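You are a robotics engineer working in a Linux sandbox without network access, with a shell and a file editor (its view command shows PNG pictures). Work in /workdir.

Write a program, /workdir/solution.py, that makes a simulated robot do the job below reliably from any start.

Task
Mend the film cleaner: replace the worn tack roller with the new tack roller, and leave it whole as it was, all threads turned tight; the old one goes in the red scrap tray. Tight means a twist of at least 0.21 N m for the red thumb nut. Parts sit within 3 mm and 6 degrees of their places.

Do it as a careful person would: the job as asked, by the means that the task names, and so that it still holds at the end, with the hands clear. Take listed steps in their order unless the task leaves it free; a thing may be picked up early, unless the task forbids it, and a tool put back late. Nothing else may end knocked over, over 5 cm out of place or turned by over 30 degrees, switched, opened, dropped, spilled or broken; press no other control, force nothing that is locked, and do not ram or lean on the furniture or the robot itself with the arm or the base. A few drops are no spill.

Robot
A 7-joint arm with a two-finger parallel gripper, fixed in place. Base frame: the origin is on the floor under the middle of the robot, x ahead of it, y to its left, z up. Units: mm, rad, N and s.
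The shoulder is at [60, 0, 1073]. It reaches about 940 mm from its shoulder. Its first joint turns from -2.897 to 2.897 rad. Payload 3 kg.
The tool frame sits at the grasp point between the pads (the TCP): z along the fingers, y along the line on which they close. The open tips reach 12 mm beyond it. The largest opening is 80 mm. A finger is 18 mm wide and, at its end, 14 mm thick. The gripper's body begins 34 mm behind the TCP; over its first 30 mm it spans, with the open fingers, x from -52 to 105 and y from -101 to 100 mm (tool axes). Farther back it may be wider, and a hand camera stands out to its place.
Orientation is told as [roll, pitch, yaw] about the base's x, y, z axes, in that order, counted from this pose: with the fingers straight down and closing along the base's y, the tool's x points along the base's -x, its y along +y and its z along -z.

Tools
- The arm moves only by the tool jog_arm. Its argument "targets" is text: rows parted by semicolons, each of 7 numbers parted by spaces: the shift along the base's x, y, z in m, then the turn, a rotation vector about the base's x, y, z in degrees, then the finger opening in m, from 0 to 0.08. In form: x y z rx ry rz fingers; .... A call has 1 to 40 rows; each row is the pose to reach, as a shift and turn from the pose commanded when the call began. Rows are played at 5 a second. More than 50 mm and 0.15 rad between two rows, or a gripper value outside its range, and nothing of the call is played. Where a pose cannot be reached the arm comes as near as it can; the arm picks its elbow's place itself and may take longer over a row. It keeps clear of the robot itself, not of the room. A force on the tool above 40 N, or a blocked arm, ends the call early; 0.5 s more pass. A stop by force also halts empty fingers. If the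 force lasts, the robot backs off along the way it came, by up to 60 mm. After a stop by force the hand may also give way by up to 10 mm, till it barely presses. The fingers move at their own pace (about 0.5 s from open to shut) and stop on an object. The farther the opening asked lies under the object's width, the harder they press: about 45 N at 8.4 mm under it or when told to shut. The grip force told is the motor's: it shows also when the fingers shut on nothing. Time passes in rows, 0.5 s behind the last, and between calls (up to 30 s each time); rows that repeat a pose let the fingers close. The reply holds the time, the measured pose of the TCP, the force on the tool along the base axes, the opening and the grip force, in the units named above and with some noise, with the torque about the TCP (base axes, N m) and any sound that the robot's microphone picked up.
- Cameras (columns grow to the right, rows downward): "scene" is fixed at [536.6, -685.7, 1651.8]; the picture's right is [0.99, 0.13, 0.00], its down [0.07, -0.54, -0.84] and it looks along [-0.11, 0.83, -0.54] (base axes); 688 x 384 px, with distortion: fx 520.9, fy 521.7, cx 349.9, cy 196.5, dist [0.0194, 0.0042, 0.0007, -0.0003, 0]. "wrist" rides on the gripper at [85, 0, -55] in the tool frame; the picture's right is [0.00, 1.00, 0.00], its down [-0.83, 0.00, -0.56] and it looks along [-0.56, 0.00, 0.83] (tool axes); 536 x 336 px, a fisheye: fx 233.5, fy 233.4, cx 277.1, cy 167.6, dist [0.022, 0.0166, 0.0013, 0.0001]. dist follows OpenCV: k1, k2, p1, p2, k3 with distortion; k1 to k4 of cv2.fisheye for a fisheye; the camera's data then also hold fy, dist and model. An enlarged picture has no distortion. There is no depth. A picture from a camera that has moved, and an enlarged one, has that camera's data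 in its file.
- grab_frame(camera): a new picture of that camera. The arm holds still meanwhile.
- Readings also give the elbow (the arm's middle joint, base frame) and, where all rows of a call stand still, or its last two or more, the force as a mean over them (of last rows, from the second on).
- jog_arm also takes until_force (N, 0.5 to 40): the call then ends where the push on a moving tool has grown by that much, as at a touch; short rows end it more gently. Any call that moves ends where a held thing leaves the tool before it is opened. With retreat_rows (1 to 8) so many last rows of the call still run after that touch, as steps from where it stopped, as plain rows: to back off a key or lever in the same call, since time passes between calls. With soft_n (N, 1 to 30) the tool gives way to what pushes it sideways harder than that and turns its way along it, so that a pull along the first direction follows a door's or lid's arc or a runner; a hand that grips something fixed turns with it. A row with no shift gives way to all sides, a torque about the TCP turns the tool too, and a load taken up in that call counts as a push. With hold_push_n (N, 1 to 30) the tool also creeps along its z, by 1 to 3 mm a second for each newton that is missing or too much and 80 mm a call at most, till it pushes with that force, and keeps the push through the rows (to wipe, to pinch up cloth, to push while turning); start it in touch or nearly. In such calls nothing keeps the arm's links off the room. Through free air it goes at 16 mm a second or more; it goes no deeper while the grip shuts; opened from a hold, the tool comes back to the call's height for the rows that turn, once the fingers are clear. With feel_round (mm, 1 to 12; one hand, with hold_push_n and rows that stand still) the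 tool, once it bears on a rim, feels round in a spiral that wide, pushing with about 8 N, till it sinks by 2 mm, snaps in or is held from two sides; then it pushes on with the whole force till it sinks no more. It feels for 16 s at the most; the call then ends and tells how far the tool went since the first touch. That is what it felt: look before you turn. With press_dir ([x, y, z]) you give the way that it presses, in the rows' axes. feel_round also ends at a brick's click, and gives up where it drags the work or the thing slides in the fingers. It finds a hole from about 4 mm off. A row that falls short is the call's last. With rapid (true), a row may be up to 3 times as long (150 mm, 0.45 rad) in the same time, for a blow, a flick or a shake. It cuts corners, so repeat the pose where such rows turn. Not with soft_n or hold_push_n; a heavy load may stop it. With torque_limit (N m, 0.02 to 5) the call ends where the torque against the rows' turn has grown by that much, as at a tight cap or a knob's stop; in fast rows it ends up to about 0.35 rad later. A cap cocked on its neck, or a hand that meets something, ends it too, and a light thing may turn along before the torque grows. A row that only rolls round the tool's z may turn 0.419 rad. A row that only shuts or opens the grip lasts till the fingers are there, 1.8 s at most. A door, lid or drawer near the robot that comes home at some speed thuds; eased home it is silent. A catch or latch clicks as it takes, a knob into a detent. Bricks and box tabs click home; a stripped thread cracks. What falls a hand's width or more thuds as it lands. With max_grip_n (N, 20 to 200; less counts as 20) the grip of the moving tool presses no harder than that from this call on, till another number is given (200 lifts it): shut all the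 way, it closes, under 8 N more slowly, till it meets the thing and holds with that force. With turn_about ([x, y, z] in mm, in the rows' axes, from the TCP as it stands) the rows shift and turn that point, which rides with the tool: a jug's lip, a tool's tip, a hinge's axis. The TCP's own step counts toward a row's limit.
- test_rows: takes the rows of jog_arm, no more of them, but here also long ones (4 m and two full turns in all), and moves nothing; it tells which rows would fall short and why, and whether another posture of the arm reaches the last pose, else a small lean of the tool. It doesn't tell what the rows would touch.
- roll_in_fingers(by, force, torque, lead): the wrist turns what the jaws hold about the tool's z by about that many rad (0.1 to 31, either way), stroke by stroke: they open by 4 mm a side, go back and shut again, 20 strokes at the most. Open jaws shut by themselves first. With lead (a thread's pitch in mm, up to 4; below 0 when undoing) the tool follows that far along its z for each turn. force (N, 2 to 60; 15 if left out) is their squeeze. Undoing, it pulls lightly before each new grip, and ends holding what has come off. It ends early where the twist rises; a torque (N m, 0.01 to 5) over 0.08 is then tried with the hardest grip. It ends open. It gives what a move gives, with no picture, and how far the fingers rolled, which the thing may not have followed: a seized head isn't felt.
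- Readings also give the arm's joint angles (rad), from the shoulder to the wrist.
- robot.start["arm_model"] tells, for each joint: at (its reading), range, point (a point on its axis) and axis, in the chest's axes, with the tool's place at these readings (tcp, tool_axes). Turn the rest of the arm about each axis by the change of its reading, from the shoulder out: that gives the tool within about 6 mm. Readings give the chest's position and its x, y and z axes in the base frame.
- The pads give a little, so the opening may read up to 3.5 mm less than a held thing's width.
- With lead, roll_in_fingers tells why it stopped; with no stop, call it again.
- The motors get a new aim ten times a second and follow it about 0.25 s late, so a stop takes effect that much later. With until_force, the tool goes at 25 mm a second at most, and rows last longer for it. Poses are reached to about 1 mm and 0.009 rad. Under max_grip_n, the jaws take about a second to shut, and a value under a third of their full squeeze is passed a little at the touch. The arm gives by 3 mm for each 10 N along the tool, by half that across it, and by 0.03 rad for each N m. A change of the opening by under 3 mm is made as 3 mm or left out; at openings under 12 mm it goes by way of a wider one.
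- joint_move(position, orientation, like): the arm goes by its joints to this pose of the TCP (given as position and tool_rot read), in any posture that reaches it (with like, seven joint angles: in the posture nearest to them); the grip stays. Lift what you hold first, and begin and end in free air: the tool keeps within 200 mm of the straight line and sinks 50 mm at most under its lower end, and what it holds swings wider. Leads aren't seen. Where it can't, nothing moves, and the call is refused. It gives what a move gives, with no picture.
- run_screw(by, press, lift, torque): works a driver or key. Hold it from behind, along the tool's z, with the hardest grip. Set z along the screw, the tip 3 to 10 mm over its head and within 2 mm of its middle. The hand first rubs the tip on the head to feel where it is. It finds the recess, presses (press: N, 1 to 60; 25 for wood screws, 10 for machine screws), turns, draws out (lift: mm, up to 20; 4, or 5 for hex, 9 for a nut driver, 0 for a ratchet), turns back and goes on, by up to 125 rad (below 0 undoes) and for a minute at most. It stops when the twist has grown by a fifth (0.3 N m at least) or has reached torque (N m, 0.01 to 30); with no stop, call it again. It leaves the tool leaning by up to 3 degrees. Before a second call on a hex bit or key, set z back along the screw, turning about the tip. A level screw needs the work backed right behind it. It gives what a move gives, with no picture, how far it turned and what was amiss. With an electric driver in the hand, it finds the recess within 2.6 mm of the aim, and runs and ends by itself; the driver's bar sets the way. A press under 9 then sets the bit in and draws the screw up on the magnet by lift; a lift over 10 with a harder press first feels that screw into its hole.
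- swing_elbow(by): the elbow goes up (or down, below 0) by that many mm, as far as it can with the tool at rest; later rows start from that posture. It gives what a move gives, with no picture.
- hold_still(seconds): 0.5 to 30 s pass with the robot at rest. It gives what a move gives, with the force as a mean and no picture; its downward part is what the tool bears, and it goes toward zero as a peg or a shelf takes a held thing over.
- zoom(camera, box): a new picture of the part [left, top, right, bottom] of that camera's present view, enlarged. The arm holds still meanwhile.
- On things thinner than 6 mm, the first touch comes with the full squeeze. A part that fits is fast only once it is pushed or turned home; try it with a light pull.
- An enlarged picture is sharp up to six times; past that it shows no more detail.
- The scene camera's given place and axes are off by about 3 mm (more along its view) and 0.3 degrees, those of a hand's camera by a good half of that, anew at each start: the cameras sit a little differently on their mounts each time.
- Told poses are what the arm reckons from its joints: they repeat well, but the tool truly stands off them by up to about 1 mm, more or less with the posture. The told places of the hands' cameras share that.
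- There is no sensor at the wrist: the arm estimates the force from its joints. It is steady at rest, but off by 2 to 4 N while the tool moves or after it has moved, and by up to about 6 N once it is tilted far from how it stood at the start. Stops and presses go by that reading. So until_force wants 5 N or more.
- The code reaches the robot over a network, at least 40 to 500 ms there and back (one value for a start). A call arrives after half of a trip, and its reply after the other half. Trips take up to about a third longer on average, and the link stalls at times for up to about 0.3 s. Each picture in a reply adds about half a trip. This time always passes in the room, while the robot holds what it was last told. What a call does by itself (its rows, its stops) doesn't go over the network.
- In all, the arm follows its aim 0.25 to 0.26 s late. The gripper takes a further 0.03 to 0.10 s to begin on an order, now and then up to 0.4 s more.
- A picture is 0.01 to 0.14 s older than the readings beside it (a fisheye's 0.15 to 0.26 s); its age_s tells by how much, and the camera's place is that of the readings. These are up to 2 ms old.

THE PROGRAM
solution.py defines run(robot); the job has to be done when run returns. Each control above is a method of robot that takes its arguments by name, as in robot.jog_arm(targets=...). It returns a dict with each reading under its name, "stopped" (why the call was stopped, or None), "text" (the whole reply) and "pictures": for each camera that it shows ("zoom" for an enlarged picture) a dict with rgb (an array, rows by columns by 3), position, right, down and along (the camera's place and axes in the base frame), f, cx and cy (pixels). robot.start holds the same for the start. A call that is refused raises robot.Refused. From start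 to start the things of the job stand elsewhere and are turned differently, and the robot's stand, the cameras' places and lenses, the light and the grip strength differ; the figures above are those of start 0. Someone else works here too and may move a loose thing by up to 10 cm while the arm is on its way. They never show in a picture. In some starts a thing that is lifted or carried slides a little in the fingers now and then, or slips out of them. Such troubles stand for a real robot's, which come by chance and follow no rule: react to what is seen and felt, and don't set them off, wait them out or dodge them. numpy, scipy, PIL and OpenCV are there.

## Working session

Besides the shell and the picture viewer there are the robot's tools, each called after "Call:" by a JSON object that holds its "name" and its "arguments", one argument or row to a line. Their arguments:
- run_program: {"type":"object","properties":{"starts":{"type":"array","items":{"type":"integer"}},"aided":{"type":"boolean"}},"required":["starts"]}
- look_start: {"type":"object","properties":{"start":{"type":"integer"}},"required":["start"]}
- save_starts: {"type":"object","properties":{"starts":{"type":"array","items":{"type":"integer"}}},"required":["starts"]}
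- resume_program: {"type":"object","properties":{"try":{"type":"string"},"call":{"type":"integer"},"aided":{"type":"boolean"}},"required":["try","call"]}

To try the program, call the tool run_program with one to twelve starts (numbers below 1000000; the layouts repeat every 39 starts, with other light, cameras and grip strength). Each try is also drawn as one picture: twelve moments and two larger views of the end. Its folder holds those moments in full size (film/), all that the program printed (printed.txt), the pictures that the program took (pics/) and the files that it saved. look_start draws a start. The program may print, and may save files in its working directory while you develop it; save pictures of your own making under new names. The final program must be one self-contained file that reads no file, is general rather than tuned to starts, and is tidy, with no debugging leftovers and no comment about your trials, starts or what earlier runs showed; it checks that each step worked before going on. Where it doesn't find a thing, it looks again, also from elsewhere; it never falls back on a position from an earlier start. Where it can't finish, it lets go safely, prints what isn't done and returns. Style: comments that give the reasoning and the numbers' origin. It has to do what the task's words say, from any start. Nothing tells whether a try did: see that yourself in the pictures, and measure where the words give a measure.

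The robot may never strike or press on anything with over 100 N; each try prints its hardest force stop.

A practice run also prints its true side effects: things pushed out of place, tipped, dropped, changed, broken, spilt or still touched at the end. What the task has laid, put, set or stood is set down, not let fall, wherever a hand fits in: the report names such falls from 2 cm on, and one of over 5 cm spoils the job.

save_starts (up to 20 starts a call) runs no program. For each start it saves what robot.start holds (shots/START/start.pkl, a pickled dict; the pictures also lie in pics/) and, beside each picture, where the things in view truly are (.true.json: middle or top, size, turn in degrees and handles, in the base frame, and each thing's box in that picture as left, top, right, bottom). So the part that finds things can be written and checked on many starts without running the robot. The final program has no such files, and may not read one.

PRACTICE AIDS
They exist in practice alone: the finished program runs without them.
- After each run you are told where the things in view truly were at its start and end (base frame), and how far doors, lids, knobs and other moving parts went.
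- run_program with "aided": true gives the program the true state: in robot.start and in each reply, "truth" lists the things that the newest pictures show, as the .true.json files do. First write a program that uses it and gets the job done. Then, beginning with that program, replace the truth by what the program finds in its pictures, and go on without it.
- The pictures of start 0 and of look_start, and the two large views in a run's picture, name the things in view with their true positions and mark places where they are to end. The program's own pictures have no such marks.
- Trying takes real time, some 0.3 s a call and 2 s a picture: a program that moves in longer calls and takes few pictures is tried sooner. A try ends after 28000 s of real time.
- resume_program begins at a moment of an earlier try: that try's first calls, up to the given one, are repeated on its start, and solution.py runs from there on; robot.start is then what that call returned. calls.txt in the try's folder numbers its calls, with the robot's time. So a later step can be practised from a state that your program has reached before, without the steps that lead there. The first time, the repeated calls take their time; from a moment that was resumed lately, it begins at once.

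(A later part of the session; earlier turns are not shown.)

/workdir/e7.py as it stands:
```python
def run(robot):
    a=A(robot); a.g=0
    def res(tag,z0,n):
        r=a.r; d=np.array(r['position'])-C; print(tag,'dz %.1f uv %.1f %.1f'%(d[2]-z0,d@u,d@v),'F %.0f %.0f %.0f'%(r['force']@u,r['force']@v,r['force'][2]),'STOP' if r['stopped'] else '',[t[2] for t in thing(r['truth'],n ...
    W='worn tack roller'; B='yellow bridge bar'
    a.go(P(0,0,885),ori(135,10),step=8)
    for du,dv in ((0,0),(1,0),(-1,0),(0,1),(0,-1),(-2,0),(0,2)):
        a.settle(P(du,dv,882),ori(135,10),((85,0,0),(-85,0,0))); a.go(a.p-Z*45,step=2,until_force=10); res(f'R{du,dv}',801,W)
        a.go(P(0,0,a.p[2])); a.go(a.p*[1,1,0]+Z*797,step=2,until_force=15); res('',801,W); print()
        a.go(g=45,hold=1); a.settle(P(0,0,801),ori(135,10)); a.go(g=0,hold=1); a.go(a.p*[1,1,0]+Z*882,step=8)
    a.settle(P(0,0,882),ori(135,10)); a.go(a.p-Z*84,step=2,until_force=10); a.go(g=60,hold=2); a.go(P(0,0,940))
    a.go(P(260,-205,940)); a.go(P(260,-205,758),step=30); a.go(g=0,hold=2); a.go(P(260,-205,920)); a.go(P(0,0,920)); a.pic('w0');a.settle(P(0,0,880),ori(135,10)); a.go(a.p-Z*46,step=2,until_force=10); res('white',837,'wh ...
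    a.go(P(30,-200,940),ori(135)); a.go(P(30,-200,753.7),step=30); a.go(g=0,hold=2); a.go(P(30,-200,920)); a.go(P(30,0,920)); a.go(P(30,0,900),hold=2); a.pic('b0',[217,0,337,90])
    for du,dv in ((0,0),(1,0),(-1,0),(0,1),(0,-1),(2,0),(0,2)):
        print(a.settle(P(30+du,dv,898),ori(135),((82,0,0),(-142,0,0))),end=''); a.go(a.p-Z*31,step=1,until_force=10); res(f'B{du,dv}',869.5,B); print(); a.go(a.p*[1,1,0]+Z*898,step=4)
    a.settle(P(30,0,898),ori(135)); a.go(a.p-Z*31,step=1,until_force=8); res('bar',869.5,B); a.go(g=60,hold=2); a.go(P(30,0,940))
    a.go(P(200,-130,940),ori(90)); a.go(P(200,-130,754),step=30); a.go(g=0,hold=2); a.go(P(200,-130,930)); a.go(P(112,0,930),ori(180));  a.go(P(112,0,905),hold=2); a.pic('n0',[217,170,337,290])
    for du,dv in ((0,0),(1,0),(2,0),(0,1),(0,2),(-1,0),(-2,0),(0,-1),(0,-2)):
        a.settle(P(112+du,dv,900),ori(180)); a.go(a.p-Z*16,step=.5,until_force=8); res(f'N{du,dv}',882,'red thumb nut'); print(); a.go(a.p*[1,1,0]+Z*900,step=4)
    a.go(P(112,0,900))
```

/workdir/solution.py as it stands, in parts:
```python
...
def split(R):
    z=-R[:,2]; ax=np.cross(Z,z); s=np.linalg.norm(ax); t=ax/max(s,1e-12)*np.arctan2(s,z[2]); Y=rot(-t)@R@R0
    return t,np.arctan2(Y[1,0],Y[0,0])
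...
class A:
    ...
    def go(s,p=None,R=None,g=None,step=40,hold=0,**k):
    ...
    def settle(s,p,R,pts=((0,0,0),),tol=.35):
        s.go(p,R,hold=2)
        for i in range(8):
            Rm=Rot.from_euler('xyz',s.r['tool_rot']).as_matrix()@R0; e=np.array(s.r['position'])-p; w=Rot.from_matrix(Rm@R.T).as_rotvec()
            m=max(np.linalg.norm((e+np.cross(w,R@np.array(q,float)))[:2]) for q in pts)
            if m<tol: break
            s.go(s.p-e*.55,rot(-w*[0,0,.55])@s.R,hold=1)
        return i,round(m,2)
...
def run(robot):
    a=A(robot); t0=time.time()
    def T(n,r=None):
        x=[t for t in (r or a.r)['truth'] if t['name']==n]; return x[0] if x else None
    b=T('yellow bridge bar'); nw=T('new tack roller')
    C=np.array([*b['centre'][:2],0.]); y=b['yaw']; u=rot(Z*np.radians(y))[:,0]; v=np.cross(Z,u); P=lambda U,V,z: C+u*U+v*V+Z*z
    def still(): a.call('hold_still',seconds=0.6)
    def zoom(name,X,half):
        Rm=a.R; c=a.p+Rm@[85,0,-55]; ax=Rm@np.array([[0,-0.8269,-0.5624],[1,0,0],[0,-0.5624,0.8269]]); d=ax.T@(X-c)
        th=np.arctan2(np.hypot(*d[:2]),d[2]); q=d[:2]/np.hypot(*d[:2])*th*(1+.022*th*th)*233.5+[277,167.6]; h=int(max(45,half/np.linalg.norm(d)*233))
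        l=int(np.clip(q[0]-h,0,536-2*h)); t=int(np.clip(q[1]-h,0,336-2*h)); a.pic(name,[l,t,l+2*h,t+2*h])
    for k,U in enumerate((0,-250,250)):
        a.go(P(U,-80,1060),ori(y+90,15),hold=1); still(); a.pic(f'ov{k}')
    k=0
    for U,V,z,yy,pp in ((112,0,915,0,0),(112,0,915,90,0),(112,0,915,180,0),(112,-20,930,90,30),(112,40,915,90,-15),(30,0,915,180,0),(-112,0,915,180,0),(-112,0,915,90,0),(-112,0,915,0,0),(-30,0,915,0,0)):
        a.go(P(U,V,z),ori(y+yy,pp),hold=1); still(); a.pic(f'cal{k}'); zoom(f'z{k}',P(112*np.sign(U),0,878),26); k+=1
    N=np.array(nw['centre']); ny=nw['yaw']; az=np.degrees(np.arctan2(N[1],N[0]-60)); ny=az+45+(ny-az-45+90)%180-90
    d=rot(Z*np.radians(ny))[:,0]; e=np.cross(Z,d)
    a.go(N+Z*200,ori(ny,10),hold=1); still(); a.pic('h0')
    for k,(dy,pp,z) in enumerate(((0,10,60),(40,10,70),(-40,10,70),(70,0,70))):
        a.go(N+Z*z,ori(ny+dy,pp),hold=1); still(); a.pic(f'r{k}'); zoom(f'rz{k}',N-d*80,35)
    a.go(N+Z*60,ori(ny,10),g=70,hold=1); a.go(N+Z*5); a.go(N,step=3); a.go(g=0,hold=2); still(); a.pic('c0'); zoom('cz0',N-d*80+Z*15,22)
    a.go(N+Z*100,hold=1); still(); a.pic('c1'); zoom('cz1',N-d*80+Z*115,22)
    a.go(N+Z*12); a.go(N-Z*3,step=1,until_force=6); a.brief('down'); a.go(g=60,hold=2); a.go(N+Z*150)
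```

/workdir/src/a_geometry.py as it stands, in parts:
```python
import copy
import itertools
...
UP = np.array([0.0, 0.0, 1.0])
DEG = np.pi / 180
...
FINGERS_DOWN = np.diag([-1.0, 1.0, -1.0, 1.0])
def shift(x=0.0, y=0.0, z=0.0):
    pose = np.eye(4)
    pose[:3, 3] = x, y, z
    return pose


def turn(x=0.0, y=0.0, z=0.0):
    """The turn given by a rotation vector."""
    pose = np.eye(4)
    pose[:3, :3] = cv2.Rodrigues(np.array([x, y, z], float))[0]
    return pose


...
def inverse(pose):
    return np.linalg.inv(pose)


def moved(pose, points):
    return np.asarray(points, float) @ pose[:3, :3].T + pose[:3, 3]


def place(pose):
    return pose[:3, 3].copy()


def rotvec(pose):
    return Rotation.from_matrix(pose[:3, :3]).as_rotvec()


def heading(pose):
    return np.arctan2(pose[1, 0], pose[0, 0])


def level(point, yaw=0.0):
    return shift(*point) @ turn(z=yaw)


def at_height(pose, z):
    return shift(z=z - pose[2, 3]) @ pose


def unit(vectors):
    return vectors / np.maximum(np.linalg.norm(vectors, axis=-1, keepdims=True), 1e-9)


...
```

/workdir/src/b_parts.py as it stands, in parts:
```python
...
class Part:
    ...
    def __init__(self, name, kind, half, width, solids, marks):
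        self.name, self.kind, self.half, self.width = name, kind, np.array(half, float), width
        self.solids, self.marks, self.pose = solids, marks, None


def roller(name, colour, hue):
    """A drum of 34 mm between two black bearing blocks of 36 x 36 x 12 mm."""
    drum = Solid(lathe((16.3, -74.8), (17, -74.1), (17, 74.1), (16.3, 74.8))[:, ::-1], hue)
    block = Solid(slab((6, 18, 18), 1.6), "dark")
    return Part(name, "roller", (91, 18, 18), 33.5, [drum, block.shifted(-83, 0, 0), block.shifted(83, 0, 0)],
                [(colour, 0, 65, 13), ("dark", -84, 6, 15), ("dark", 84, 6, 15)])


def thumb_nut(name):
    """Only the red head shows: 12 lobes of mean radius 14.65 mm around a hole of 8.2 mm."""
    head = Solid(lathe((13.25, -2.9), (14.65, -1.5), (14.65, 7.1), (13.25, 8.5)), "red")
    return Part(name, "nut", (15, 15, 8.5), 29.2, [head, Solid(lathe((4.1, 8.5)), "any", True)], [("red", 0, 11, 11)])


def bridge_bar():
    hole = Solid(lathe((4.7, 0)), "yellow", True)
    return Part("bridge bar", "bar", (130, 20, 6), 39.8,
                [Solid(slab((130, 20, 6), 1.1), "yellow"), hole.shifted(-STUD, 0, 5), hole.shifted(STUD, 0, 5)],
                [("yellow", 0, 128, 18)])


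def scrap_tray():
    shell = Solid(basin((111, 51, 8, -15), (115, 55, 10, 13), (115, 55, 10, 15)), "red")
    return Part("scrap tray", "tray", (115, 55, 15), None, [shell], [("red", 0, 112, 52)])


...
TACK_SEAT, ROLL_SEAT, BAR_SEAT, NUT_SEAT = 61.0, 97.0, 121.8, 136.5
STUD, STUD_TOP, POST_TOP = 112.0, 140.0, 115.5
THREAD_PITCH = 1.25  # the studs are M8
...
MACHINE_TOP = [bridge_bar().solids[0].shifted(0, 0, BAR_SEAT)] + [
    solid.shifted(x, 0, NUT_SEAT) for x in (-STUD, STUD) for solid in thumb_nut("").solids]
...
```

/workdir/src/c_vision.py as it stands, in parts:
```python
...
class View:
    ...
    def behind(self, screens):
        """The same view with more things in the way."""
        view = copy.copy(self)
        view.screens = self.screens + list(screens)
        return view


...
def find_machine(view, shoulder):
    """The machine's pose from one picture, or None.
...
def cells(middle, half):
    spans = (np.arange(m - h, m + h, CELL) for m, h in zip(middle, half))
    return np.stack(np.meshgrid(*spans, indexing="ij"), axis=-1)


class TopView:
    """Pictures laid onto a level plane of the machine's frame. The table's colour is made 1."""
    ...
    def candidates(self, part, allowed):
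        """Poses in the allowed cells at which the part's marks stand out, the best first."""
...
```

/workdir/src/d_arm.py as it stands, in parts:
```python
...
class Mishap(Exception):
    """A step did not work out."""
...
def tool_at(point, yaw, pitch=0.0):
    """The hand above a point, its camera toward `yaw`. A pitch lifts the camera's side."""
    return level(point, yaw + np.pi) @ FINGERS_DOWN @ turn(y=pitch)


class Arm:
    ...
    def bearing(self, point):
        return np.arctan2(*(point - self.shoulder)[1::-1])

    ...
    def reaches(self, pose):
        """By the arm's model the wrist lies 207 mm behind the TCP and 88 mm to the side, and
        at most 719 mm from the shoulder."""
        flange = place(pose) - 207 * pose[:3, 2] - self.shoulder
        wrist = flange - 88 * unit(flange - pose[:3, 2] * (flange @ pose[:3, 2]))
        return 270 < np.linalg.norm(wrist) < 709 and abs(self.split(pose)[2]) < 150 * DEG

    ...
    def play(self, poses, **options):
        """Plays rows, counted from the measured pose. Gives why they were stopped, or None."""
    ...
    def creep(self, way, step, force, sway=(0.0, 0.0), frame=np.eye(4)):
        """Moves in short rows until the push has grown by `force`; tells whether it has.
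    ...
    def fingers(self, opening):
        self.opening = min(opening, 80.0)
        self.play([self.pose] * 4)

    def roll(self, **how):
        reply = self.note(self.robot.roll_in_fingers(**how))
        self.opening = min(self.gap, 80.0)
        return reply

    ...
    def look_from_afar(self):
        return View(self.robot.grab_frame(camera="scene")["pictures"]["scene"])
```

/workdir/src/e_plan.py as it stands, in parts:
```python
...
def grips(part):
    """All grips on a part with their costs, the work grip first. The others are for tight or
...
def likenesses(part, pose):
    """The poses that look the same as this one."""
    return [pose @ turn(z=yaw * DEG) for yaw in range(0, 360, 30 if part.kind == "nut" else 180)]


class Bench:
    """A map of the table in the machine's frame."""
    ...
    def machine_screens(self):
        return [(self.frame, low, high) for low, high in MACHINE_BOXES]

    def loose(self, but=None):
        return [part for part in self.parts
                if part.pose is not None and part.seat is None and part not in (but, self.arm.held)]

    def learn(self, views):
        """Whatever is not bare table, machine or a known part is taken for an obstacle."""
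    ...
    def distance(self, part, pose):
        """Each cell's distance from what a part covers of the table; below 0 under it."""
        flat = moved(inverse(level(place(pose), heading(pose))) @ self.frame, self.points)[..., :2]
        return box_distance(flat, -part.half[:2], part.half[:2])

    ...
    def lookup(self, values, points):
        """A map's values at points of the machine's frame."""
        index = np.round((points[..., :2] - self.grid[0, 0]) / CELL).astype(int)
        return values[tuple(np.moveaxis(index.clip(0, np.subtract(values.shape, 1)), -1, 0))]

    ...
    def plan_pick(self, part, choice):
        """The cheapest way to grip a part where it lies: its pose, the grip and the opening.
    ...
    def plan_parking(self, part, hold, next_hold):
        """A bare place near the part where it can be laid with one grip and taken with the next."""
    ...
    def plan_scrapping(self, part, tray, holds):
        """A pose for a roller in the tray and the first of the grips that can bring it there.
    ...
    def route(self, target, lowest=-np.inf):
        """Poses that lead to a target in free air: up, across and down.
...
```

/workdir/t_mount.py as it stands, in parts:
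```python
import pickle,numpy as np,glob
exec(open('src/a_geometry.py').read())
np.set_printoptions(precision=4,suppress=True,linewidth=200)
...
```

```bash
cd /workdir && python - <<'EOF'
s=open('src/b_parts.py').read()
s=s.replace('''        self.solids, self.marks, self.pose = solids, marks, None
''','''        self.solids, self.marks = solids, marks
        self.pose = None
        self.seat = None  # its place in the machine, while it is there
        self.lost_at = None  # where it slipped from the fingers
''')
open('src/b_parts.py','w').write(s+'\n\n')
s=open('src/a_geometry.py').read()
s=s.replace('''def unit(vectors):''','''def raised(pose, by):
    return shift(z=by) @ pose


def tilt(pose):
    """The angle between a pose's z and straight up."""
    return np.arccos(np.clip(pose[2, 2], -1, 1))


def unit(vectors):''')
open('src/a_geometry.py','w').write(s)
EOF
cat > src/f_job.py <<'EOF'
# ======================================================================================
# The job
# ======================================================================================

FOUND = 0.55  # the share of an outline that has to show for a part to count as seen
# The fingers twist a nut up to this: half as much again as the 0.21 N m asked for, because
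# the arm's estimate of the torque carries its joints' friction.
TIGHT = 0.33
# Where a part does not go in, it is tried a little to each side (machine's x and y).
ASIDE = ((0, 0), (1, 0), (-1, 0), (0, 1), (0, -1), (2, 0), (-2, 0), (1, 1), (-1, -1), (1, -1), (-1, 1))


class Job:
    def __init__(self, robot):
        self.arm = Arm(robot)
        self.nuts = [thumb_nut("left thumb nut"), thumb_nut("right thumb nut")]
        self.bar = bridge_bar()
        self.white = roller("white adhesive roll", "white", "any")
        self.worn = roller("worn tack roller", "dull", "any")
        self.new = roller("new tack roller", "blue", "blue")
        self.tray = scrap_tray()
        self.parts = [*self.nuts, self.bar, self.white, self.worn, self.new, self.tray]
        self.frame = self.bench = None
        self.seats = {}

    # ---- Finding things ---------------------------------------------------------------

    def sight_machine(self):
        """Roughly finds the machine. Where the arm hides it, the arm turns aside."""
        arm, start = self.arm, self.arm.pose
        for swing in (0, -25, 20, -50, -75, -100):
            about = shift(*arm.shoulder) @ turn(z=swing * DEG) @ shift(*-arm.shoulder)
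            arm.go(about @ start)
            views = [arm.look_from_afar(), arm.look()]
            for view in views:
                pose = find_machine(view, arm.shoulder)
                if pose is not None:
                    # Two cameras far apart tell the distance much better than one.
                    both, share, _ = fit(views, MACHINE_TOP, pose, (40, 40, 40, 0, 0, 0.05), (30, 15, 8, 4))
                    return both if share > FOUND else pose
        raise Mishap("the machine is not in sight")

    def within_reach(self, pose):
        """The pose, drawn toward the robot or pushed away from it as far as the reach needs."""
        inward = unit((self.arm.shoulder - place(pose)) * (1, 1, 0))
        for pull in sorted(range(-200, 400, 20), key=abs):
            if self.arm.reaches(shift(*(inward * pull)) @ pose):
                return shift(*(inward * pull)) @ pose
        raise Mishap("a place to look from is out of reach")

    def overview(self, x, y=-40):
        """From here the camera takes in the table's depth, and the card is well behind the hand."""
        return self.within_reach(self.frame @ tool_at((x, y, 330), -90 * DEG, 15 * DEG))

    def measure_machine(self):
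        """Finds the machine to a few tenths of a mm, and the camera's true seat with it.

        Each nut is seen with the hand turned three ways: an error of the seat turns with the
        hand, the nut does not. Two leaning views tell the seat's height.
        """
        arm, views = self.arm, []
        self.frame = self.sight_machine()
        for x in (0, -260, 260):
            arm.go(self.overview(x))
            views.append(arm.look())
            near = find_machine(views[-1], arm.shoulder) if x == 0 else None
            self.frame, share, _ = fit(views, MACHINE_TOP, self.frame if near is None else near,
                                       (20, 20, 20, 0, 0, 0.05), (20, 10, 5, 3))
        if share < FOUND:
            raise Mishap("the machine is not where it seemed to be")
        close = []
        for x, yaw, pitch in ((STUD, 180, -20), (STUD, 120, 0), (STUD, -135, 0), (STUD, -30, 0),
                              (-STUD, -10, 25), (-STUD, -30, 0), (-STUD, -135, 0), (-STUD, 120, 0)):
            point = moved(self.frame, (x, 0, 190 if pitch else 180))
            arm.go(self.within_reach(tool_at(point, arm.bearing(point) + yaw * DEG, pitch * DEG)))
            close.append(arm.look())
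        self.frame, share, fix = fit(close, MACHINE_TOP, self.frame, (8, 8, 8, 0, 0, 0.03), (8, 4, 2, 1.2, 1.2),
                                     mount_spread=(2, 2, 2, 0.004, 0.004, 0.004))
        if share < FOUND:
            raise Mishap("the machine's top does not look as it should")
        arm.mount = arm.mount @ fix
        for view in views:
            view.pose = view.pose @ fix
        return views

    def prepare(self):
        views = self.measure_machine()
        places = {self.nuts[0]: (-STUD, 0, NUT_SEAT), self.nuts[1]: (STUD, 0, NUT_SEAT), self.bar: (0, 0, BAR_SEAT),
                  self.white: (0, 0, ROLL_SEAT), self.worn: (0, 0, TACK_SEAT)}
        for part, point in places.items():
            part.pose = part.seat = self.seats[part] = self.frame @ shift(*point)
        self.seats[self.new] = self.seats[self.worn]
        self.bench = Bench(self.arm, self.frame, self.parts)
        # Nothing is taken apart before the new roller and the tray have been found.
        for part in (self.tray, self.new):
            if not self.spot(part, views):
                views += self.search(part)
        self.bench.learn(views)

    def fit_lying(self, part, views, guess):
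        """The tray may lean on the machine's foot; all else lies flat."""
        spread = (10, 10, 3, 0.05, 0.05, 0.1) if part is self.tray else (10, 10, 0.7, 0, 0, 0.1)
        views = [view.behind(self.bench.machine_screens()) for view in views]
        return fit(views, part.solids, guess, spread)[:2]

    def spot(self, part, views, around=None):
        """Looks for a part on the table, within 160 mm of a pose or anywhere. Tells if it is found."""
        bench = self.bench
        grid, allowed = bench.grid, True
        if around is not None:
            middle = place(inverse(self.frame) @ around)[:2]
            grid = cells(middle, [190 + part.half[0]] * 2)
            allowed = np.linalg.norm(grid - middle, axis=-1) < 160
        # Not where other things are: a red key or a corner of the tray may look like a nut.
        taken = bench.clutter > 0
        for other in bench.loose(part):
            if other.kind == part.kind or (part.kind, other.kind) == ("nut", "tray"):
                taken = taken | (bench.distance(other, other.pose) < 5)
        allowed = allowed & ~bench.lookup(taken, grid)
        top = TopView([view.behind(bench.machine_screens()) for view in views], self.frame, grid, part.half[2])
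        for guess in top.candidates(part, allowed):
            pose, share = self.fit_lying(part, views, guess)
            if share > FOUND:
                # Of the poses that look alike, the nearest keeps the part the way round it was.
                was = pose if part.pose is None else part.pose
                part.pose = max(likenesses(part, pose), key=lambda same: same[:3, 0] @ was[:3, 0])
                return True
        return False

    def search(self, part):
        """Looks the table over from one place after another. Gives the pictures."""
        views = []
        for x, y in ((0, -40), (-260, -40), (260, -40), (130, -160), (-130, -160), (-380, 60), (380, 0)):
            self.travel(self.overview(x, y))
            views.append(self.arm.look())
            if self.spot(part, views[-1:]):
                return views
        raise Mishap(f"the {part.name} is nowhere to be seen")

    def find(self, part):
        """Looks for a part that should lie under the hand. Tells if it still lay there."""
        was = part.pose
        if not self.spot(part, [self.arm.look()], was):
            self.search(part)
            return False
        return np.linalg.norm(moved(was, part.half) - moved(part.pose, part.half)) < 12 + 20 * (part.kind == "nut")

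    def seated(self, part, seat):
        """Whether a picture shows the part down in its seat, level to 1.5 degrees."""
        nut = part.kind == "nut"
        spread = (0.3, 0.3, 5, 0, 0, 0) if nut else (1, 1, 5, 0, 0.05, 0.01)
        pose, share, _ = fit([self.arm.look()], part.solids, seat, spread, (5, 3, 1.5))
        off = inverse(seat) @ pose
        return share > 0.4 and abs(off[2, 3]) < 2 and tilt(off) < 1.5 * DEG

    def inspect(self, spread=(2, 0.5, 1.5, 0.02, 0.08, 0.005)):
        """Measures how the held part sits now. Between flat pads it can only slide in their
        plane and turn about the line on which they close."""
        arm, part = self.arm, self.arm.held
        view = arm.look()
        spread = np.multiply(spread, (1, 1, 1, 0, 0, 0) if part.kind == "nut" else 1)
        best, best_share = None, 0.4
        for angle, slide in ((0, 0), (6, 0), (-6, 0), (0, -6), (0, 6), (14, 0), (-14, 0), (0, -13), (24, 0), (-24, 0)):
            guess = arm.pose @ shift(x=slide) @ turn(y=angle * DEG * (part.kind != "nut")) @ arm.grasp
            pose, share, _ = fit([view], part.solids, guess, spread, (4, 2, 1.2))
            if share > best_share:
                best, best_share = pose, share + 0.05
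            if share > 0.7:
                break
        if best is None:
            return False
        seen = inverse(arm.pose) @ best
        arm.grasp = turn(y=rotvec(seen @ inverse(arm.grasp))[1]) @ arm.grasp
        arm.grasp[:3, 3] = place(seen) * (1, 0, 1)
        return True

    # ---- Taking and leaving -----------------------------------------------------------

    def travel(self, target):
        self.arm.go(*self.bench.route(target))

    def close_on(self, part, pose):
        """Shuts the jaws, which draw the part into their middle and line it up with the pads."""
        arm = self.arm
        arm.fingers(0)
        if abs(arm.gap - part.width) > 4:
            arm.fingers(part.width + OPEN_BY)
            raise Mishap(f"the jaws did not close on the {part.name}")
        grasp = inverse(arm.pose) @ pose
        if part.kind != "nut":
            grasp = turn(z=-np.arctan(grasp[1, 0] / grasp[0, 0])) @ grasp
        grasp[1, 3] = 0
        arm.held, arm.grasp, part.seat = part, grasp, None

    def let_go(self):
        """Opens the jaws and draws them off the part."""
        arm, part = self.arm, self.arm.held
        pose = arm.pose @ arm.grasp
        arm.held = None
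        arm.fingers(part.width + LET_GO_BY)
        arm.creep(way_off(pose, arm.pose) * 45, 5, 20)

    def pick(self, part, choice):
        """Takes a part from the table. Someone may move it at any time, so it is looked at
        from above and again just before the fingers go down, until both looks agree."""
        arm = self.arm
        for _ in range(6):
            pose, hold, arm.opening = self.bench.plan_pick(part, choice)
            self.travel(self.within_reach(raised(pose @ hold, 150)))
            if not self.find(part):
                continue
            pose, hold, arm.opening = self.bench.plan_pick(part, choice)
            off = way_off(pose, pose @ hold)
            self.travel(shift(*(off * 45)) @ pose @ hold)
            seen, share = self.fit_lying(part, [arm.look()], pose)
            if share < FOUND or np.linalg.norm(place(seen) - place(pose)) > 5:
                continue
            if part.kind == "nut":
                seen = shift(*(place(seen) - place(pose))) @ pose
            arm.go(shift(*(off * 30)) @ seen @ hold)
            arm.settle(shift(*(off * 30)) @ seen @ hold, within=0.6)
            arm.creep(place(seen @ hold) - place(arm.pose), 2, 10)
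            if np.linalg.norm(place(arm.pose) - place(seen @ hold)) > 3.5:
                raise Mishap(f"the fingers met something at the {part.name}")
            part.pose = seen
            self.close_on(part, seen)
            arm.creep(UP * 15, 2.5, 25)
            return
        raise Mishap(f"the {part.name} does not stay in one place")

    def lift_out(self, part):
        """Takes the bar or a roller straight up out of the machine."""
        arm, seat = self.arm, part.seat
        tool = seat @ WORK_GRIPS[part.kind]
        clear = moved(self.frame, (0, 0, STUD_TOP + part.half[2] + 10))[2] - seat[2, 3]
        arm.opening = part.width + 14
        self.travel(raised(tool, clear + 10))
        if not self.seated(part, seat):
            raise Mishap(f"the {part.name} is not in its seat")
        arm.go(raised(tool, 32))
        arm.settle(raised(tool, 32), ends(part, inverse(WORK_GRIPS[part.kind])), 0.5)
        arm.creep(UP * (tool[2, 3] - arm.pose[2, 3]), 2, 10)
        if arm.pose[2, 3] > tool[2, 3] + 3:
            raise Mishap(f"the fingers met something at the {part.name}")
        self.close_on(part, seat)
        for force in (15, 30):
            if not arm.creep(UP * (tool[2, 3] + clear - arm.pose[2, 3]), 2, force):
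                self.inspect()
                return
        raise Mishap(f"the {part.name} sticks")

    def set_down(self, pose):
        """Lowers the held part from just over a pose until it bears on something, and lets go."""
        arm, part = self.arm, self.arm.held
        tool = pose @ inverse(arm.grasp)
        arm.go(raised(tool, 10), step=12)
        # A second, firmer push tells a touch from the jump in the force estimate at a move's start.
        for force in (7, 13):
            arm.creep(UP * (tool[2, 3] - 8 - arm.pose[2, 3]), 1, force)
            if arm.pose[2, 3] < tool[2, 3] + 2.5:
                break
        if arm.pose[2, 3] > tool[2, 3] + 7:
            raise Mishap(f"something lies where the {part.name} was to go")
        part.pose = pose
        self.let_go()

    def park(self, part, next_hold=None):
        """Lays the held part on a free place and sees that it lies there."""
        arm = self.arm
        next_hold = WORK_GRIPS[part.kind] if next_hold is None else next_hold
        pose = self.bench.plan_parking(part, inverse(arm.grasp), next_hold)
        self.travel(raised(pose, 25) @ inverse(arm.grasp))
        self.inspect()
        self.set_down(pose)
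        self.travel(self.within_reach(raised(arm.pose, 100)))
        self.find(part)

    def regrip(self, part, hold):
        """Changes the grip by way of the table, unless it is near the one wanted."""
        for _ in range(3):
            off = min((inverse(hold) @ inverse(same) for same in likenesses(part, self.arm.grasp)),
                      key=lambda pose: np.linalg.norm(rotvec(pose)))
            lean = np.abs(rotvec(off))
            if np.abs(place(off)).max() < 5 and lean[1] < 6 * DEG and lean[0] < 3 * DEG:
                return
            self.park(part, hold)
            self.pick(part, [(0, hold)] + grips(part))
        raise Mishap(f"the {part.name} cannot be gripped as it has to be")

    # ---- The nuts ---------------------------------------------------------------------

    def over_stud(self, seat):
        """A nut's pose on a stud for which the wrist is in the middle of its range."""
        return level(place(seat), self.arm.bearing(place(seat)) - 135 * DEG)

    def unscrew(self, nut):
        arm, seat = self.arm, self.over_stud(nut.seat)
        tool = seat @ WORK_GRIPS["nut"]
        arm.opening = nut.width + OPEN_BY
        self.travel(raised(tool, 40))
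        arm.settle(raised(tool, 40), within=0.4)
        if arm.creep(UP * (tool[2, 3] - arm.pose[2, 3]), 2, 10) and arm.pose[2, 3] > tool[2, 3] + 3:
            raise Mishap(f"the fingers met something at the {nut.name}")
        # It takes six turns, and one call makes two or three. A nut that does not follow is
        # gripped harder.
        for force in (20, 20, 20, 20, 50, 50, 20, 20):
            arm.roll(by=-31, force=force, lead=-THREAD_PITCH)
            if arm.gap < nut.width + 3:
                break
        else:
            raise Mishap(f"the {nut.name} does not come off")
        self.close_on(nut, at_height(seat, seat[2, 3] + THREAD_LENGTH))
        if arm.creep(UP * 15, 1, 15):
            part, arm.held = arm.held, None
            part.seat = self.seats[part]
            arm.fingers(nut.width + OPEN_BY)
            raise Mishap(f"the {nut.name} still hangs on its thread")
        self.inspect((0.5, 0.5, 3, 0, 0, 0))

    def screw_on(self, nut):
        arm, seat = self.arm, self.over_stud(self.seats[nut])
        self.regrip(nut, WORK_GRIPS["nut"])
        # On the thread's start it sits 4 mm lower than on top of the stud.
        start = raised(seat, THREAD_LENGTH)
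        start = max(likenesses(nut, start), key=lambda pose: (pose @ inverse(arm.grasp))[:3, 0] @ seat[:3, 0])
        self.travel(raised(start, 12) @ inverse(arm.grasp))
        self.inspect((1, 0.5, 0.7, 0, 0, 0))
        for aside in ASIDE:
            tool = start @ shift(*np.multiply(aside, 1.4), 0) @ inverse(arm.grasp)
            arm.go(raised(tool, 9))
            arm.settle(raised(tool, 9))
            arm.creep(UP * -13, 0.5, 7)
            if arm.pose[2, 3] < tool[2, 3] + 2.2:
                break
            arm.creep(UP * 5, 1, 20)
        else:
            raise Mishap(f"the {nut.name} does not go onto its stud")
        arm.held, nut.pose, nut.seat = None, seat, self.seats[nut]
        self.tighten(nut)

    def tighten(self, nut):
        """Turns until the twist has risen in two calls running, and sees that the nut is down."""
        arm, stops = self.arm, 0
        for _ in range(9):
            reply = arm.roll(by=31, force=20, lead=THREAD_PITCH, torque=TIGHT)
            stops = stops + 1 if "twist" in (reply["stopped"] or "") else 0
            if stops == 2:
                break
            # The fingers follow the nut down, but their tips stay 5 mm over the bar.
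            arm.go(shift(*(place(nut.seat) + UP * 9 - place(arm.pose))) @ arm.pose, step=2)
        arm.creep(UP * 30, 5, 20)
        if stops < 2 or not self.seated(nut, nut.seat):
            raise Mishap(f"the {nut.name} is not down and tight")

    # ---- Rollers and bar --------------------------------------------------------------

    def scrap(self, part):
        """Lays the worn roller in the tray, which is looked at from above and again from close by."""
        arm, tray = self.arm, self.tray
        for _ in range(6):
            holds = [inverse(arm.grasp)] + [hold for _, hold in grips(part)]
            pose, hold = self.bench.plan_scrapping(part, tray, holds)
            if hold is not holds[0]:
                self.regrip(part, hold)
                pose, hold = self.bench.plan_scrapping(part, tray, [inverse(arm.grasp)])
            self.travel(self.within_reach(raised(pose @ hold, 130)))
            if not self.find(tray):
                continue
            self.inspect()
            pose, hold = self.bench.plan_scrapping(part, tray, [inverse(arm.grasp)])
            self.travel(raised(pose @ hold, 42))
            seen, share = self.fit_lying(tray, [self.look_past()], tray.pose)
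            if share > FOUND and np.linalg.norm(place(seen) - place(tray.pose)) < 5:
                self.set_down(pose)
                self.travel(self.within_reach(raised(arm.pose, 100)))
                if not self.in_tray(part):
                    raise Mishap(f"the {part.name} does not lie in the tray")
                return
        raise Mishap("the tray does not stay in one place")

    def look_past(self):
        arm = self.arm
        view = arm.look()
        return view.behind([(arm.pose @ arm.grasp, -arm.held.half - 2, arm.held.half + 2)]) if arm.held else view

    def in_tray(self, part):
        view = self.arm.look()
        self.spot(self.tray, [view], self.tray.pose)
        yaw = heading(inverse(self.tray.pose) @ part.pose)
        guess = self.tray.pose @ level((*place(inverse(self.tray.pose) @ part.pose)[:2], 7), yaw)
        part.pose, share, _ = fit([view], part.solids, guess, (8, 10, 3, 0, 0.03, 0.1), (14, 8, 4, 2))
        inside = moved(inverse(self.tray.pose) @ part.pose, [(-91, 0, 0), (91, 0, 0)])
        return share > 0.35 and np.all(np.abs(inside - (0, 0, 7)) < (112, 42, 8))

    def line_up(self, part, pose):
        """Brings the held part to a pose over the machine, by how it sits in the fingers now."""
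        arm = self.arm
        self.regrip(part, WORK_GRIPS[part.kind])
        pose = max(likenesses(part, pose), key=lambda same: (same @ inverse(arm.grasp))[:3, 0] @ self.frame[:3, 0])
        for _ in range(3):
            self.travel(raised(pose, 16) @ inverse(arm.grasp))
            self.inspect()
            before = arm.grasp
            self.regrip(part, WORK_GRIPS[part.kind])
            if arm.grasp is before:
                break
        arm.go(pose @ inverse(arm.grasp), step=8)
        arm.settle(pose @ inverse(arm.grasp), ends(part, arm.grasp))

    def height_over(self, seat):
        return (self.arm.pose @ self.arm.grasp)[2, 3] - seat[2, 3]

    def slide_in(self, part, seat):
        """Lowers a roller down the slots, which leave its blocks about 0.4 mm of play.

        A push of 3 N on one end turns it in the pads, too little for the arm to feel, so the
        slots' chamfers cannot guide it: it sways through their mouths, and a picture tells
        whether an end has been left hanging.
        """
        arm = self.arm
        for _ in range(3):
            stopped = arm.creep(UP * -10, 0.35, 18, (0.7, 0.7), self.frame)
            self.inspect()
            if stopped or tilt(arm.pose @ arm.grasp) > 7 * DEG:
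                return False
        for _ in range(3):
            if self.height_over(seat) > 10:
                arm.creep(UP * (7 - self.height_over(seat)), 1.5, 15, (0.4, 0.4), self.frame)
            arm.creep(UP * (-4 - self.height_over(seat)), 0.5, 15, (0.4, 0.4), self.frame)
            self.inspect()
            if self.height_over(seat) < 1.8 and tilt(arm.pose @ arm.grasp) < 1.5 * DEG:
                return True
            arm.creep(UP * 2, 1, 20)
        return False

    def slip_over(self, part, seat):
        """Lowers the bar over the studs; its holes leave 0.7 mm of play."""
        arm = self.arm
        if not arm.creep(UP * -10, 0.5, 10, (0.5, 0.5), self.frame):
            arm.creep(UP * (-4 - self.height_over(seat)), 0.8, 10)
        self.inspect()
        return self.height_over(seat) < 2 and tilt(arm.pose @ arm.grasp) < 1.5 * DEG

    def put_in(self, part):
        """Sets a roller or the bar into its seat, and lets go only when it is down."""
        arm, seat = self.arm, self.seats[part]
        top, lower = (STUD_TOP, self.slip_over) if part is self.bar else (POST_TOP, self.slide_in)
        mouth = self.frame @ shift(z=top + part.half[2] + 3)
        for aside in ASIDE:
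            self.line_up(part, mouth @ shift(*np.multiply(aside, 0.7), 0))
            if lower(part, seat):
                part.pose = part.seat = seat
                self.let_go()
                self.travel(at_height(arm.pose, self.frame[2, 3] + 175))
                if not self.seated(part, seat):
                    raise Mishap(f"the {part.name} is not down in its seat")
                return
            arm.creep(UP * (16 - self.height_over(mouth)), 2, 30)
        raise Mishap(f"the {part.name} does not go in")

    # ---- The whole --------------------------------------------------------------------

    def take(self, part):
        if part.lost_at is not None:
            self.recover(part)
        if part.seat is None:
            self.pick(part, grips(part))
        elif part.kind == "nut":
            self.unscrew(part)
        else:
            self.lift_out(part)

    def recover(self, part):
        part.pose, part.lost_at = level(place(at_height(part.lost_at, self.frame[2, 3] + part.half[2])), heading(part.lost_at)), None
        self.travel(self.within_reach(at_height(self.arm.pose, self.frame[2, 3] + 220)))
        self.find(part)

    def get_clear(self):
        """Straight up, until nothing is near the hand."""
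        arm = self.arm
        rise = self.frame[2, 3] + 200 - arm.pose[2, 3]
        if rise > 0:
            arm.creep(UP * rise, 5, 30)

    def bring(self, part, put):
        """One step of the job. After a mishap it starts over from how things are then."""
        for _ in range(6):
            try:
                if self.arm.held is not part:
                    self.take(part)
                return put(part)
            except Mishap as mishap:
                print(f"Trying again: {mishap}.")
                with contextlib.suppress(Mishap):
                    self.get_clear()
        raise Mishap(f"the {part.name} could not be brought to its place")

    def steps(self):
        off = [(f"take off the {part.name}", part, self.park) for part in (*self.nuts, self.bar, self.white)]
        back = [(f"put in the {part.name}", part, self.put_in) for part in (self.new, self.white, self.bar)]
        return (off + [("lay the worn tack roller in the tray", self.worn, self.scrap)] + back
                + [(f"tighten the {nut.name}", nut, self.screw_on) for nut in self.nuts])

    def finish(self):
        """Leaves nothing in the hand, and the hand clear."""
        if self.bench is None:
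            return
        with contextlib.suppress(Mishap):
            self.get_clear()
            if self.arm.held:
                self.park(self.arm.held)
            self.travel(self.overview(0, -120))


def way_off(pose, tool):
    """The way in which open fingers leave a part: back along them, but not along the part."""
    return unit(pose[:3, 0] * (tool[:3, 2] @ pose[:3, 0]) - tool[:3, 2])


def ends(part, grasp):
    """The part's two ends in the tool frame."""
    return moved(grasp, np.outer((-0.9, 0.9), part.half * (1, 0, 0)))


def run(robot):
    job = Job(robot)
    steps = job.steps()
    try:
        job.prepare()
        while steps:
            job.bring(*steps[0][1:])
            print(f"Done: {steps.pop(0)[0]}.")
    except (Mishap, robot.Refused) as trouble:
        print(f"Stopped: {trouble}. Not done: {'; '.join(step[0] for step in steps)}.")
    job.finish()
EOF
sed -i 's/^import copy/import contextlib\nimport copy/' src/a_geometry.py
sed -i 's/^THREAD_PITCH = 1.25.*/THREAD_PITCH, THREAD_LENGTH = 1.25, 7.0  # the studs are M8; a nut runs 7 mm on them/' src/b_parts.py
cat > src/z_dev.py <<'EOF'


# ---- dev wrapper
import pickle, time, traceback, os
np.set_printoptions(precision=2, suppress=True, linewidth=200)
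_log = open('log.txt', 'a'); _S = dict(n=0, pic=0, job=None, truth={}, depth=0)
def L(*a):
    j = _S['job']; t = j.arm.reply['t'] if j else 0
    _log.write(f"{t:7.1f} #{_S['n']} " + ' ' * _S['depth'] + ' '.join(str(x) for x in a) + '\n'); _log.flush()
def uv(p):
    j = _S['job']; m = inverse(j.frame) @ p if j and j.frame is not None else p
    if m[2, 2] < 0: m = m @ FINGERS_DOWN @ turn(z=np.pi)
    return '(%.1f %.1f %.1f|r%.1f p%.1f y%.1f)' % (*place(m), *Rotation.from_matrix(m[:3, :3]).as_euler('xyz', degrees=True))
class Spy:
    def __init__(s, robot): s.robot = robot; s.start = robot.start; s.Refused = robot.Refused
    def __getattr__(s, name):
        def call(**k):
            _S['n'] += 1; r = getattr(s.robot, name)(**k)
            for t in r.get('truth') or []:
                if 'centre' in t and (t['name'].split()[0] in ('new', 'worn', 'white', 'yellow', 'red')):
                    _S['truth'].setdefault(_S['n'], []).append(t)
            extra = [l for l in r['text'].split('\n') if any(w in l for w in ('sound', 'heard', 'out of reach', 'thud'))]
            if r.get('stopped') or extra or name == 'roll_in_fingers':
                L('>', name, {a: b for a, b in k.items() if a != 'targets'}, (r.get('stopped') or '')[:75], extra, r.get('force'), r.get('finger_gap'), r.get('fingers rolled', ''), 'z', r.get('position', [0] * 3)[2], 'j3', r.get('joint angles', [0] * 3)[2])
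            return r
        return call
def tr(part):
    j = _S['job']; T = _S['truth'].get(max(_S['truth'], default=0), []); key = dict(left='red th', right='red th', bridge='yellow', scrap='red sc').get(part.name.split()[0], part.name.split()[0])
    return ['T(%.0f %.0f %.0f y%.0f t%s)' % (*moved(inverse(j.frame), t['centre']), t['yaw'] - heading(j.frame) / DEG, t.get('tilt')) for t in T if t['name'].startswith(key)] or ''
def wrap(cls, name, after=None):
    f = getattr(cls, name)
    def g(self, *a, **k):
        if not after: L(name, *[x.name if isinstance(x, Part) else uv(x) if isinstance(x, np.ndarray) and x.shape == (4, 4) else '' for x in a])
        _S['depth'] += 1
        try: r = f(self, *a, **k)
        except Mishap as e: L('!!', name, e); raise
        finally: _S['depth'] -= 1
        if after: L(name, *after(self, r, *a))
        return r
    setattr(cls, name, g)
for n in 'pick lift_out park set_down unscrew screw_on tighten scrap put_in line_up search recover get_clear'.split(): wrap(Job, n)
wrap(Job, 'spot', lambda j, r, p, *a: (p.name, r, r and uv(p.pose), _S.get('share'), tr(p)))
wrap(Job, 'fit_lying', lambda j, r, p, *a: (uv(r[0]), round(r[1], 2)))
wrap(Job, 'seated', lambda j, r, p, *a: (p.name, r, uv(_S['pose']), _S['share'], tr(p)))
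wrap(Job, 'in_tray', lambda j, r, p, *a: (p.name, r, uv(_S['pose']), _S['share'], tr(p)))
wrap(Job, 'inspect', lambda j, r, *a: (r, 'part', uv(j.arm.pose @ j.arm.grasp), 'raw', uv(_S['pose']), _S['share'], 'hold', np.round(place(inverse(j.arm.grasp)), 1), 'tool', uv(j.arm.pose), tr(j.arm.held)))
wrap(Job, 'close_on', lambda j, r, p, *a: (p.name, j.arm.gap, j.arm.reply['grip_force'], uv(j.arm.pose)))
wrap(Job, 'slide_in', lambda j, r, *a: (r,)); wrap(Job, 'slip_over', lambda j, r, *a: (r,))
wrap(Job, 'measure_machine', lambda j, r: (place(j.frame), heading(j.frame) / DEG, _S['share'], place(j.arm.mount @ inverse(MOUNT)), tr(j.bar)))
wrap(Arm, 'settle', lambda a, r, t, *x: (uv(a.pose), 'want', uv(t), 'j3', a.reply['joint angles'][2]))
wrap(Bench, 'plan_pick', lambda b, r, *a: (uv(r[0] @ r[1]), r[2]))
wrap(Bench, 'plan_scrapping', lambda b, r, *a: (uv(r[0]), uv(r[0] @ r[1])))
wrap(Bench, 'route', lambda b, r, *a: (len(r), '%.0f' % (r[0][2, 3] - b.frame[2, 3]), uv(r[-1])))
_fit = fit
def fit(*a, **k):
    r = _fit(*a, **k); _S['share'] = round(float(r[1]), 2); _S['pose'] = r[0]; return r
_look = Arm.look
def look(self):
    v = _look(self); j = _S['job']; n = _S['n']
    pickle.dump(dict(picture=v.picture, pose=v.pose, screens=v.screens, tool=self.pose, frame=j.frame, grasp=self.grasp, held=self.held and self.held.name), open(f'v{n:04d}.pkl', 'wb'))
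    return v
Arm.look = look
def dump(j):
    d = dict(frame=j.frame, mount=j.arm.mount, opening=j.arm.opening, held=j.arm.held and j.arm.held.name, grasp=j.arm.grasp, n=_S['n'], shoulder=j.arm.shoulder,
             parts=[(p.pose, p.seat, p.lost_at, j.seats.get(p)) for p in j.parts], bench={k: v for k, v in vars(j.bench).items() if k in ('clutter', 'open_table')})
    pickle.dump(d, open(f"state{_S['n']:04d}.pkl", 'wb'))
_bring = Job.bring
def bring(self, part, put):
    dump(self); L('=====', part.name, put.__name__); return _bring(self, part, put)
Job.bring = bring
_init = Job.__init__
def init(self, robot):
    _init(self, robot); _S['job'] = self
Job.__init__ = init
_run = run
def run(robot):
    t0 = time.time()
    try: _run(Spy(robot))
    finally: L('end; real', int(time.time() - t0), 'cpu', int(time.process_time()))
EOF
cat > build.sh <<'EOF'
#!/bin/bash
# build.sh [final | extra files...]
cat src/[a-f]_*.py > solution.py
if [ "$1" != final ]; then cat src/z_dev.py "$@" >> solution.py; fi
python -c "import ast;ast.parse(open('solution.py').read())"
EOF
chmod +x build.sh; cat > x1.py <<'EOF'
_steps = Job.steps
Job.steps = lambda self: [("new", self.new, self.park)]
EOF
./build.sh x1.py; python -m pyflakes solution.py 2>/dev/null | head
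```

```text
(no output)
```

Call:
{"name": "run_program", "arguments": {
  "starts": [36,76],
  "aided": true
}}

```text
start 36: the program ran to its end; ended at 117 s after 61 calls; force stops 0; side effects: none; picture: runs/020_start36/film.png
truly, at the start (base frame, mm): new tack roller middle [362.0, 820.0, 758.0], turned -110.0 degrees; white adhesive roll middle [435.0, 527.0, 837.0], turned -45.0 degrees; yellow bridge bar middle [435.0, 527.0, 862.0], turned -45.0 degrees; red thumb nut middle [356.0, 606.0, 877.0], turned -45.0 degrees; red thumb nut middle [514.0, 448.0, 877.0], turned -45.0 degrees; worn tack roller middle [435.0, 527.0, 801.0], turned -45.0 degrees; red scrap tray top [661.0, 343.0, 744.0], turned -45.0 degrees
truly, at the end (base frame, mm): new tack roller middle [159.0, 717.0, 758.0], turned 135.0 degrees; white adhesive roll middle [435.0, 527.0, 837.0], turned -45.0 degrees; yellow bridge bar middle [435.0, 527.0, 862.0], turned -45.0 degrees; red thumb nut middle [356.0, 606.0, 877.0], turned -45.0 degrees; red thumb nut middle [514.0, 448.0, 877.0], turned -45.0 degrees; worn tack roller middle [435.0, 527.0, 801.0], turned -45.0 degrees; red scrap tray top [661.0, 343.0, 744.0], turned -45.0 degrees
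Done: new.

start 76: the program ran to its end; ended at 127 s after 61 calls; force stops 0; side effects: none; picture: runs/020_start76/film.png
truly, at the start (base frame, mm): new tack roller middle [723.0, 249.0, 758.0], turned -139.0 degrees; white adhesive roll middle [730.0, -85.0, 837.0], turned -90.0 degrees; yellow bridge bar middle [730.0, -85.0, 862.0], turned -90.0 degrees; red thumb nut middle [730.0, 27.0, 877.0], turned -90.0 degrees; red thumb nut middle [730.0, -197.0, 877.0], turned -90.0 degrees; worn tack roller middle [730.0, -85.0, 801.0], turned -90.0 degrees; red scrap tray top [740.0, -287.0, 748.0], turned 178.0 degrees
truly, at the end (base frame, mm): new tack roller middle [565.0, 245.0, 758.0], turned -90.0 degrees; white adhesive roll middle [730.0, -85.0, 837.0], turned -90.0 degrees; yellow bridge bar middle [730.0, -85.0, 862.0], turned -90.0 degrees; red thumb nut middle [730.0, 27.0, 877.0], turned -90.0 degrees; red thumb nut middle [730.0, -197.0, 877.0], turned -90.0 degrees; worn tack roller middle [730.0, -85.0, 801.0], turned -90.0 degrees; red scrap tray top [740.0, -287.0, 748.0], turned 178.0 degrees; red scrap tray middle [740.0, -288.0, 759.0], turned 178.0 degrees
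Done: new.
```

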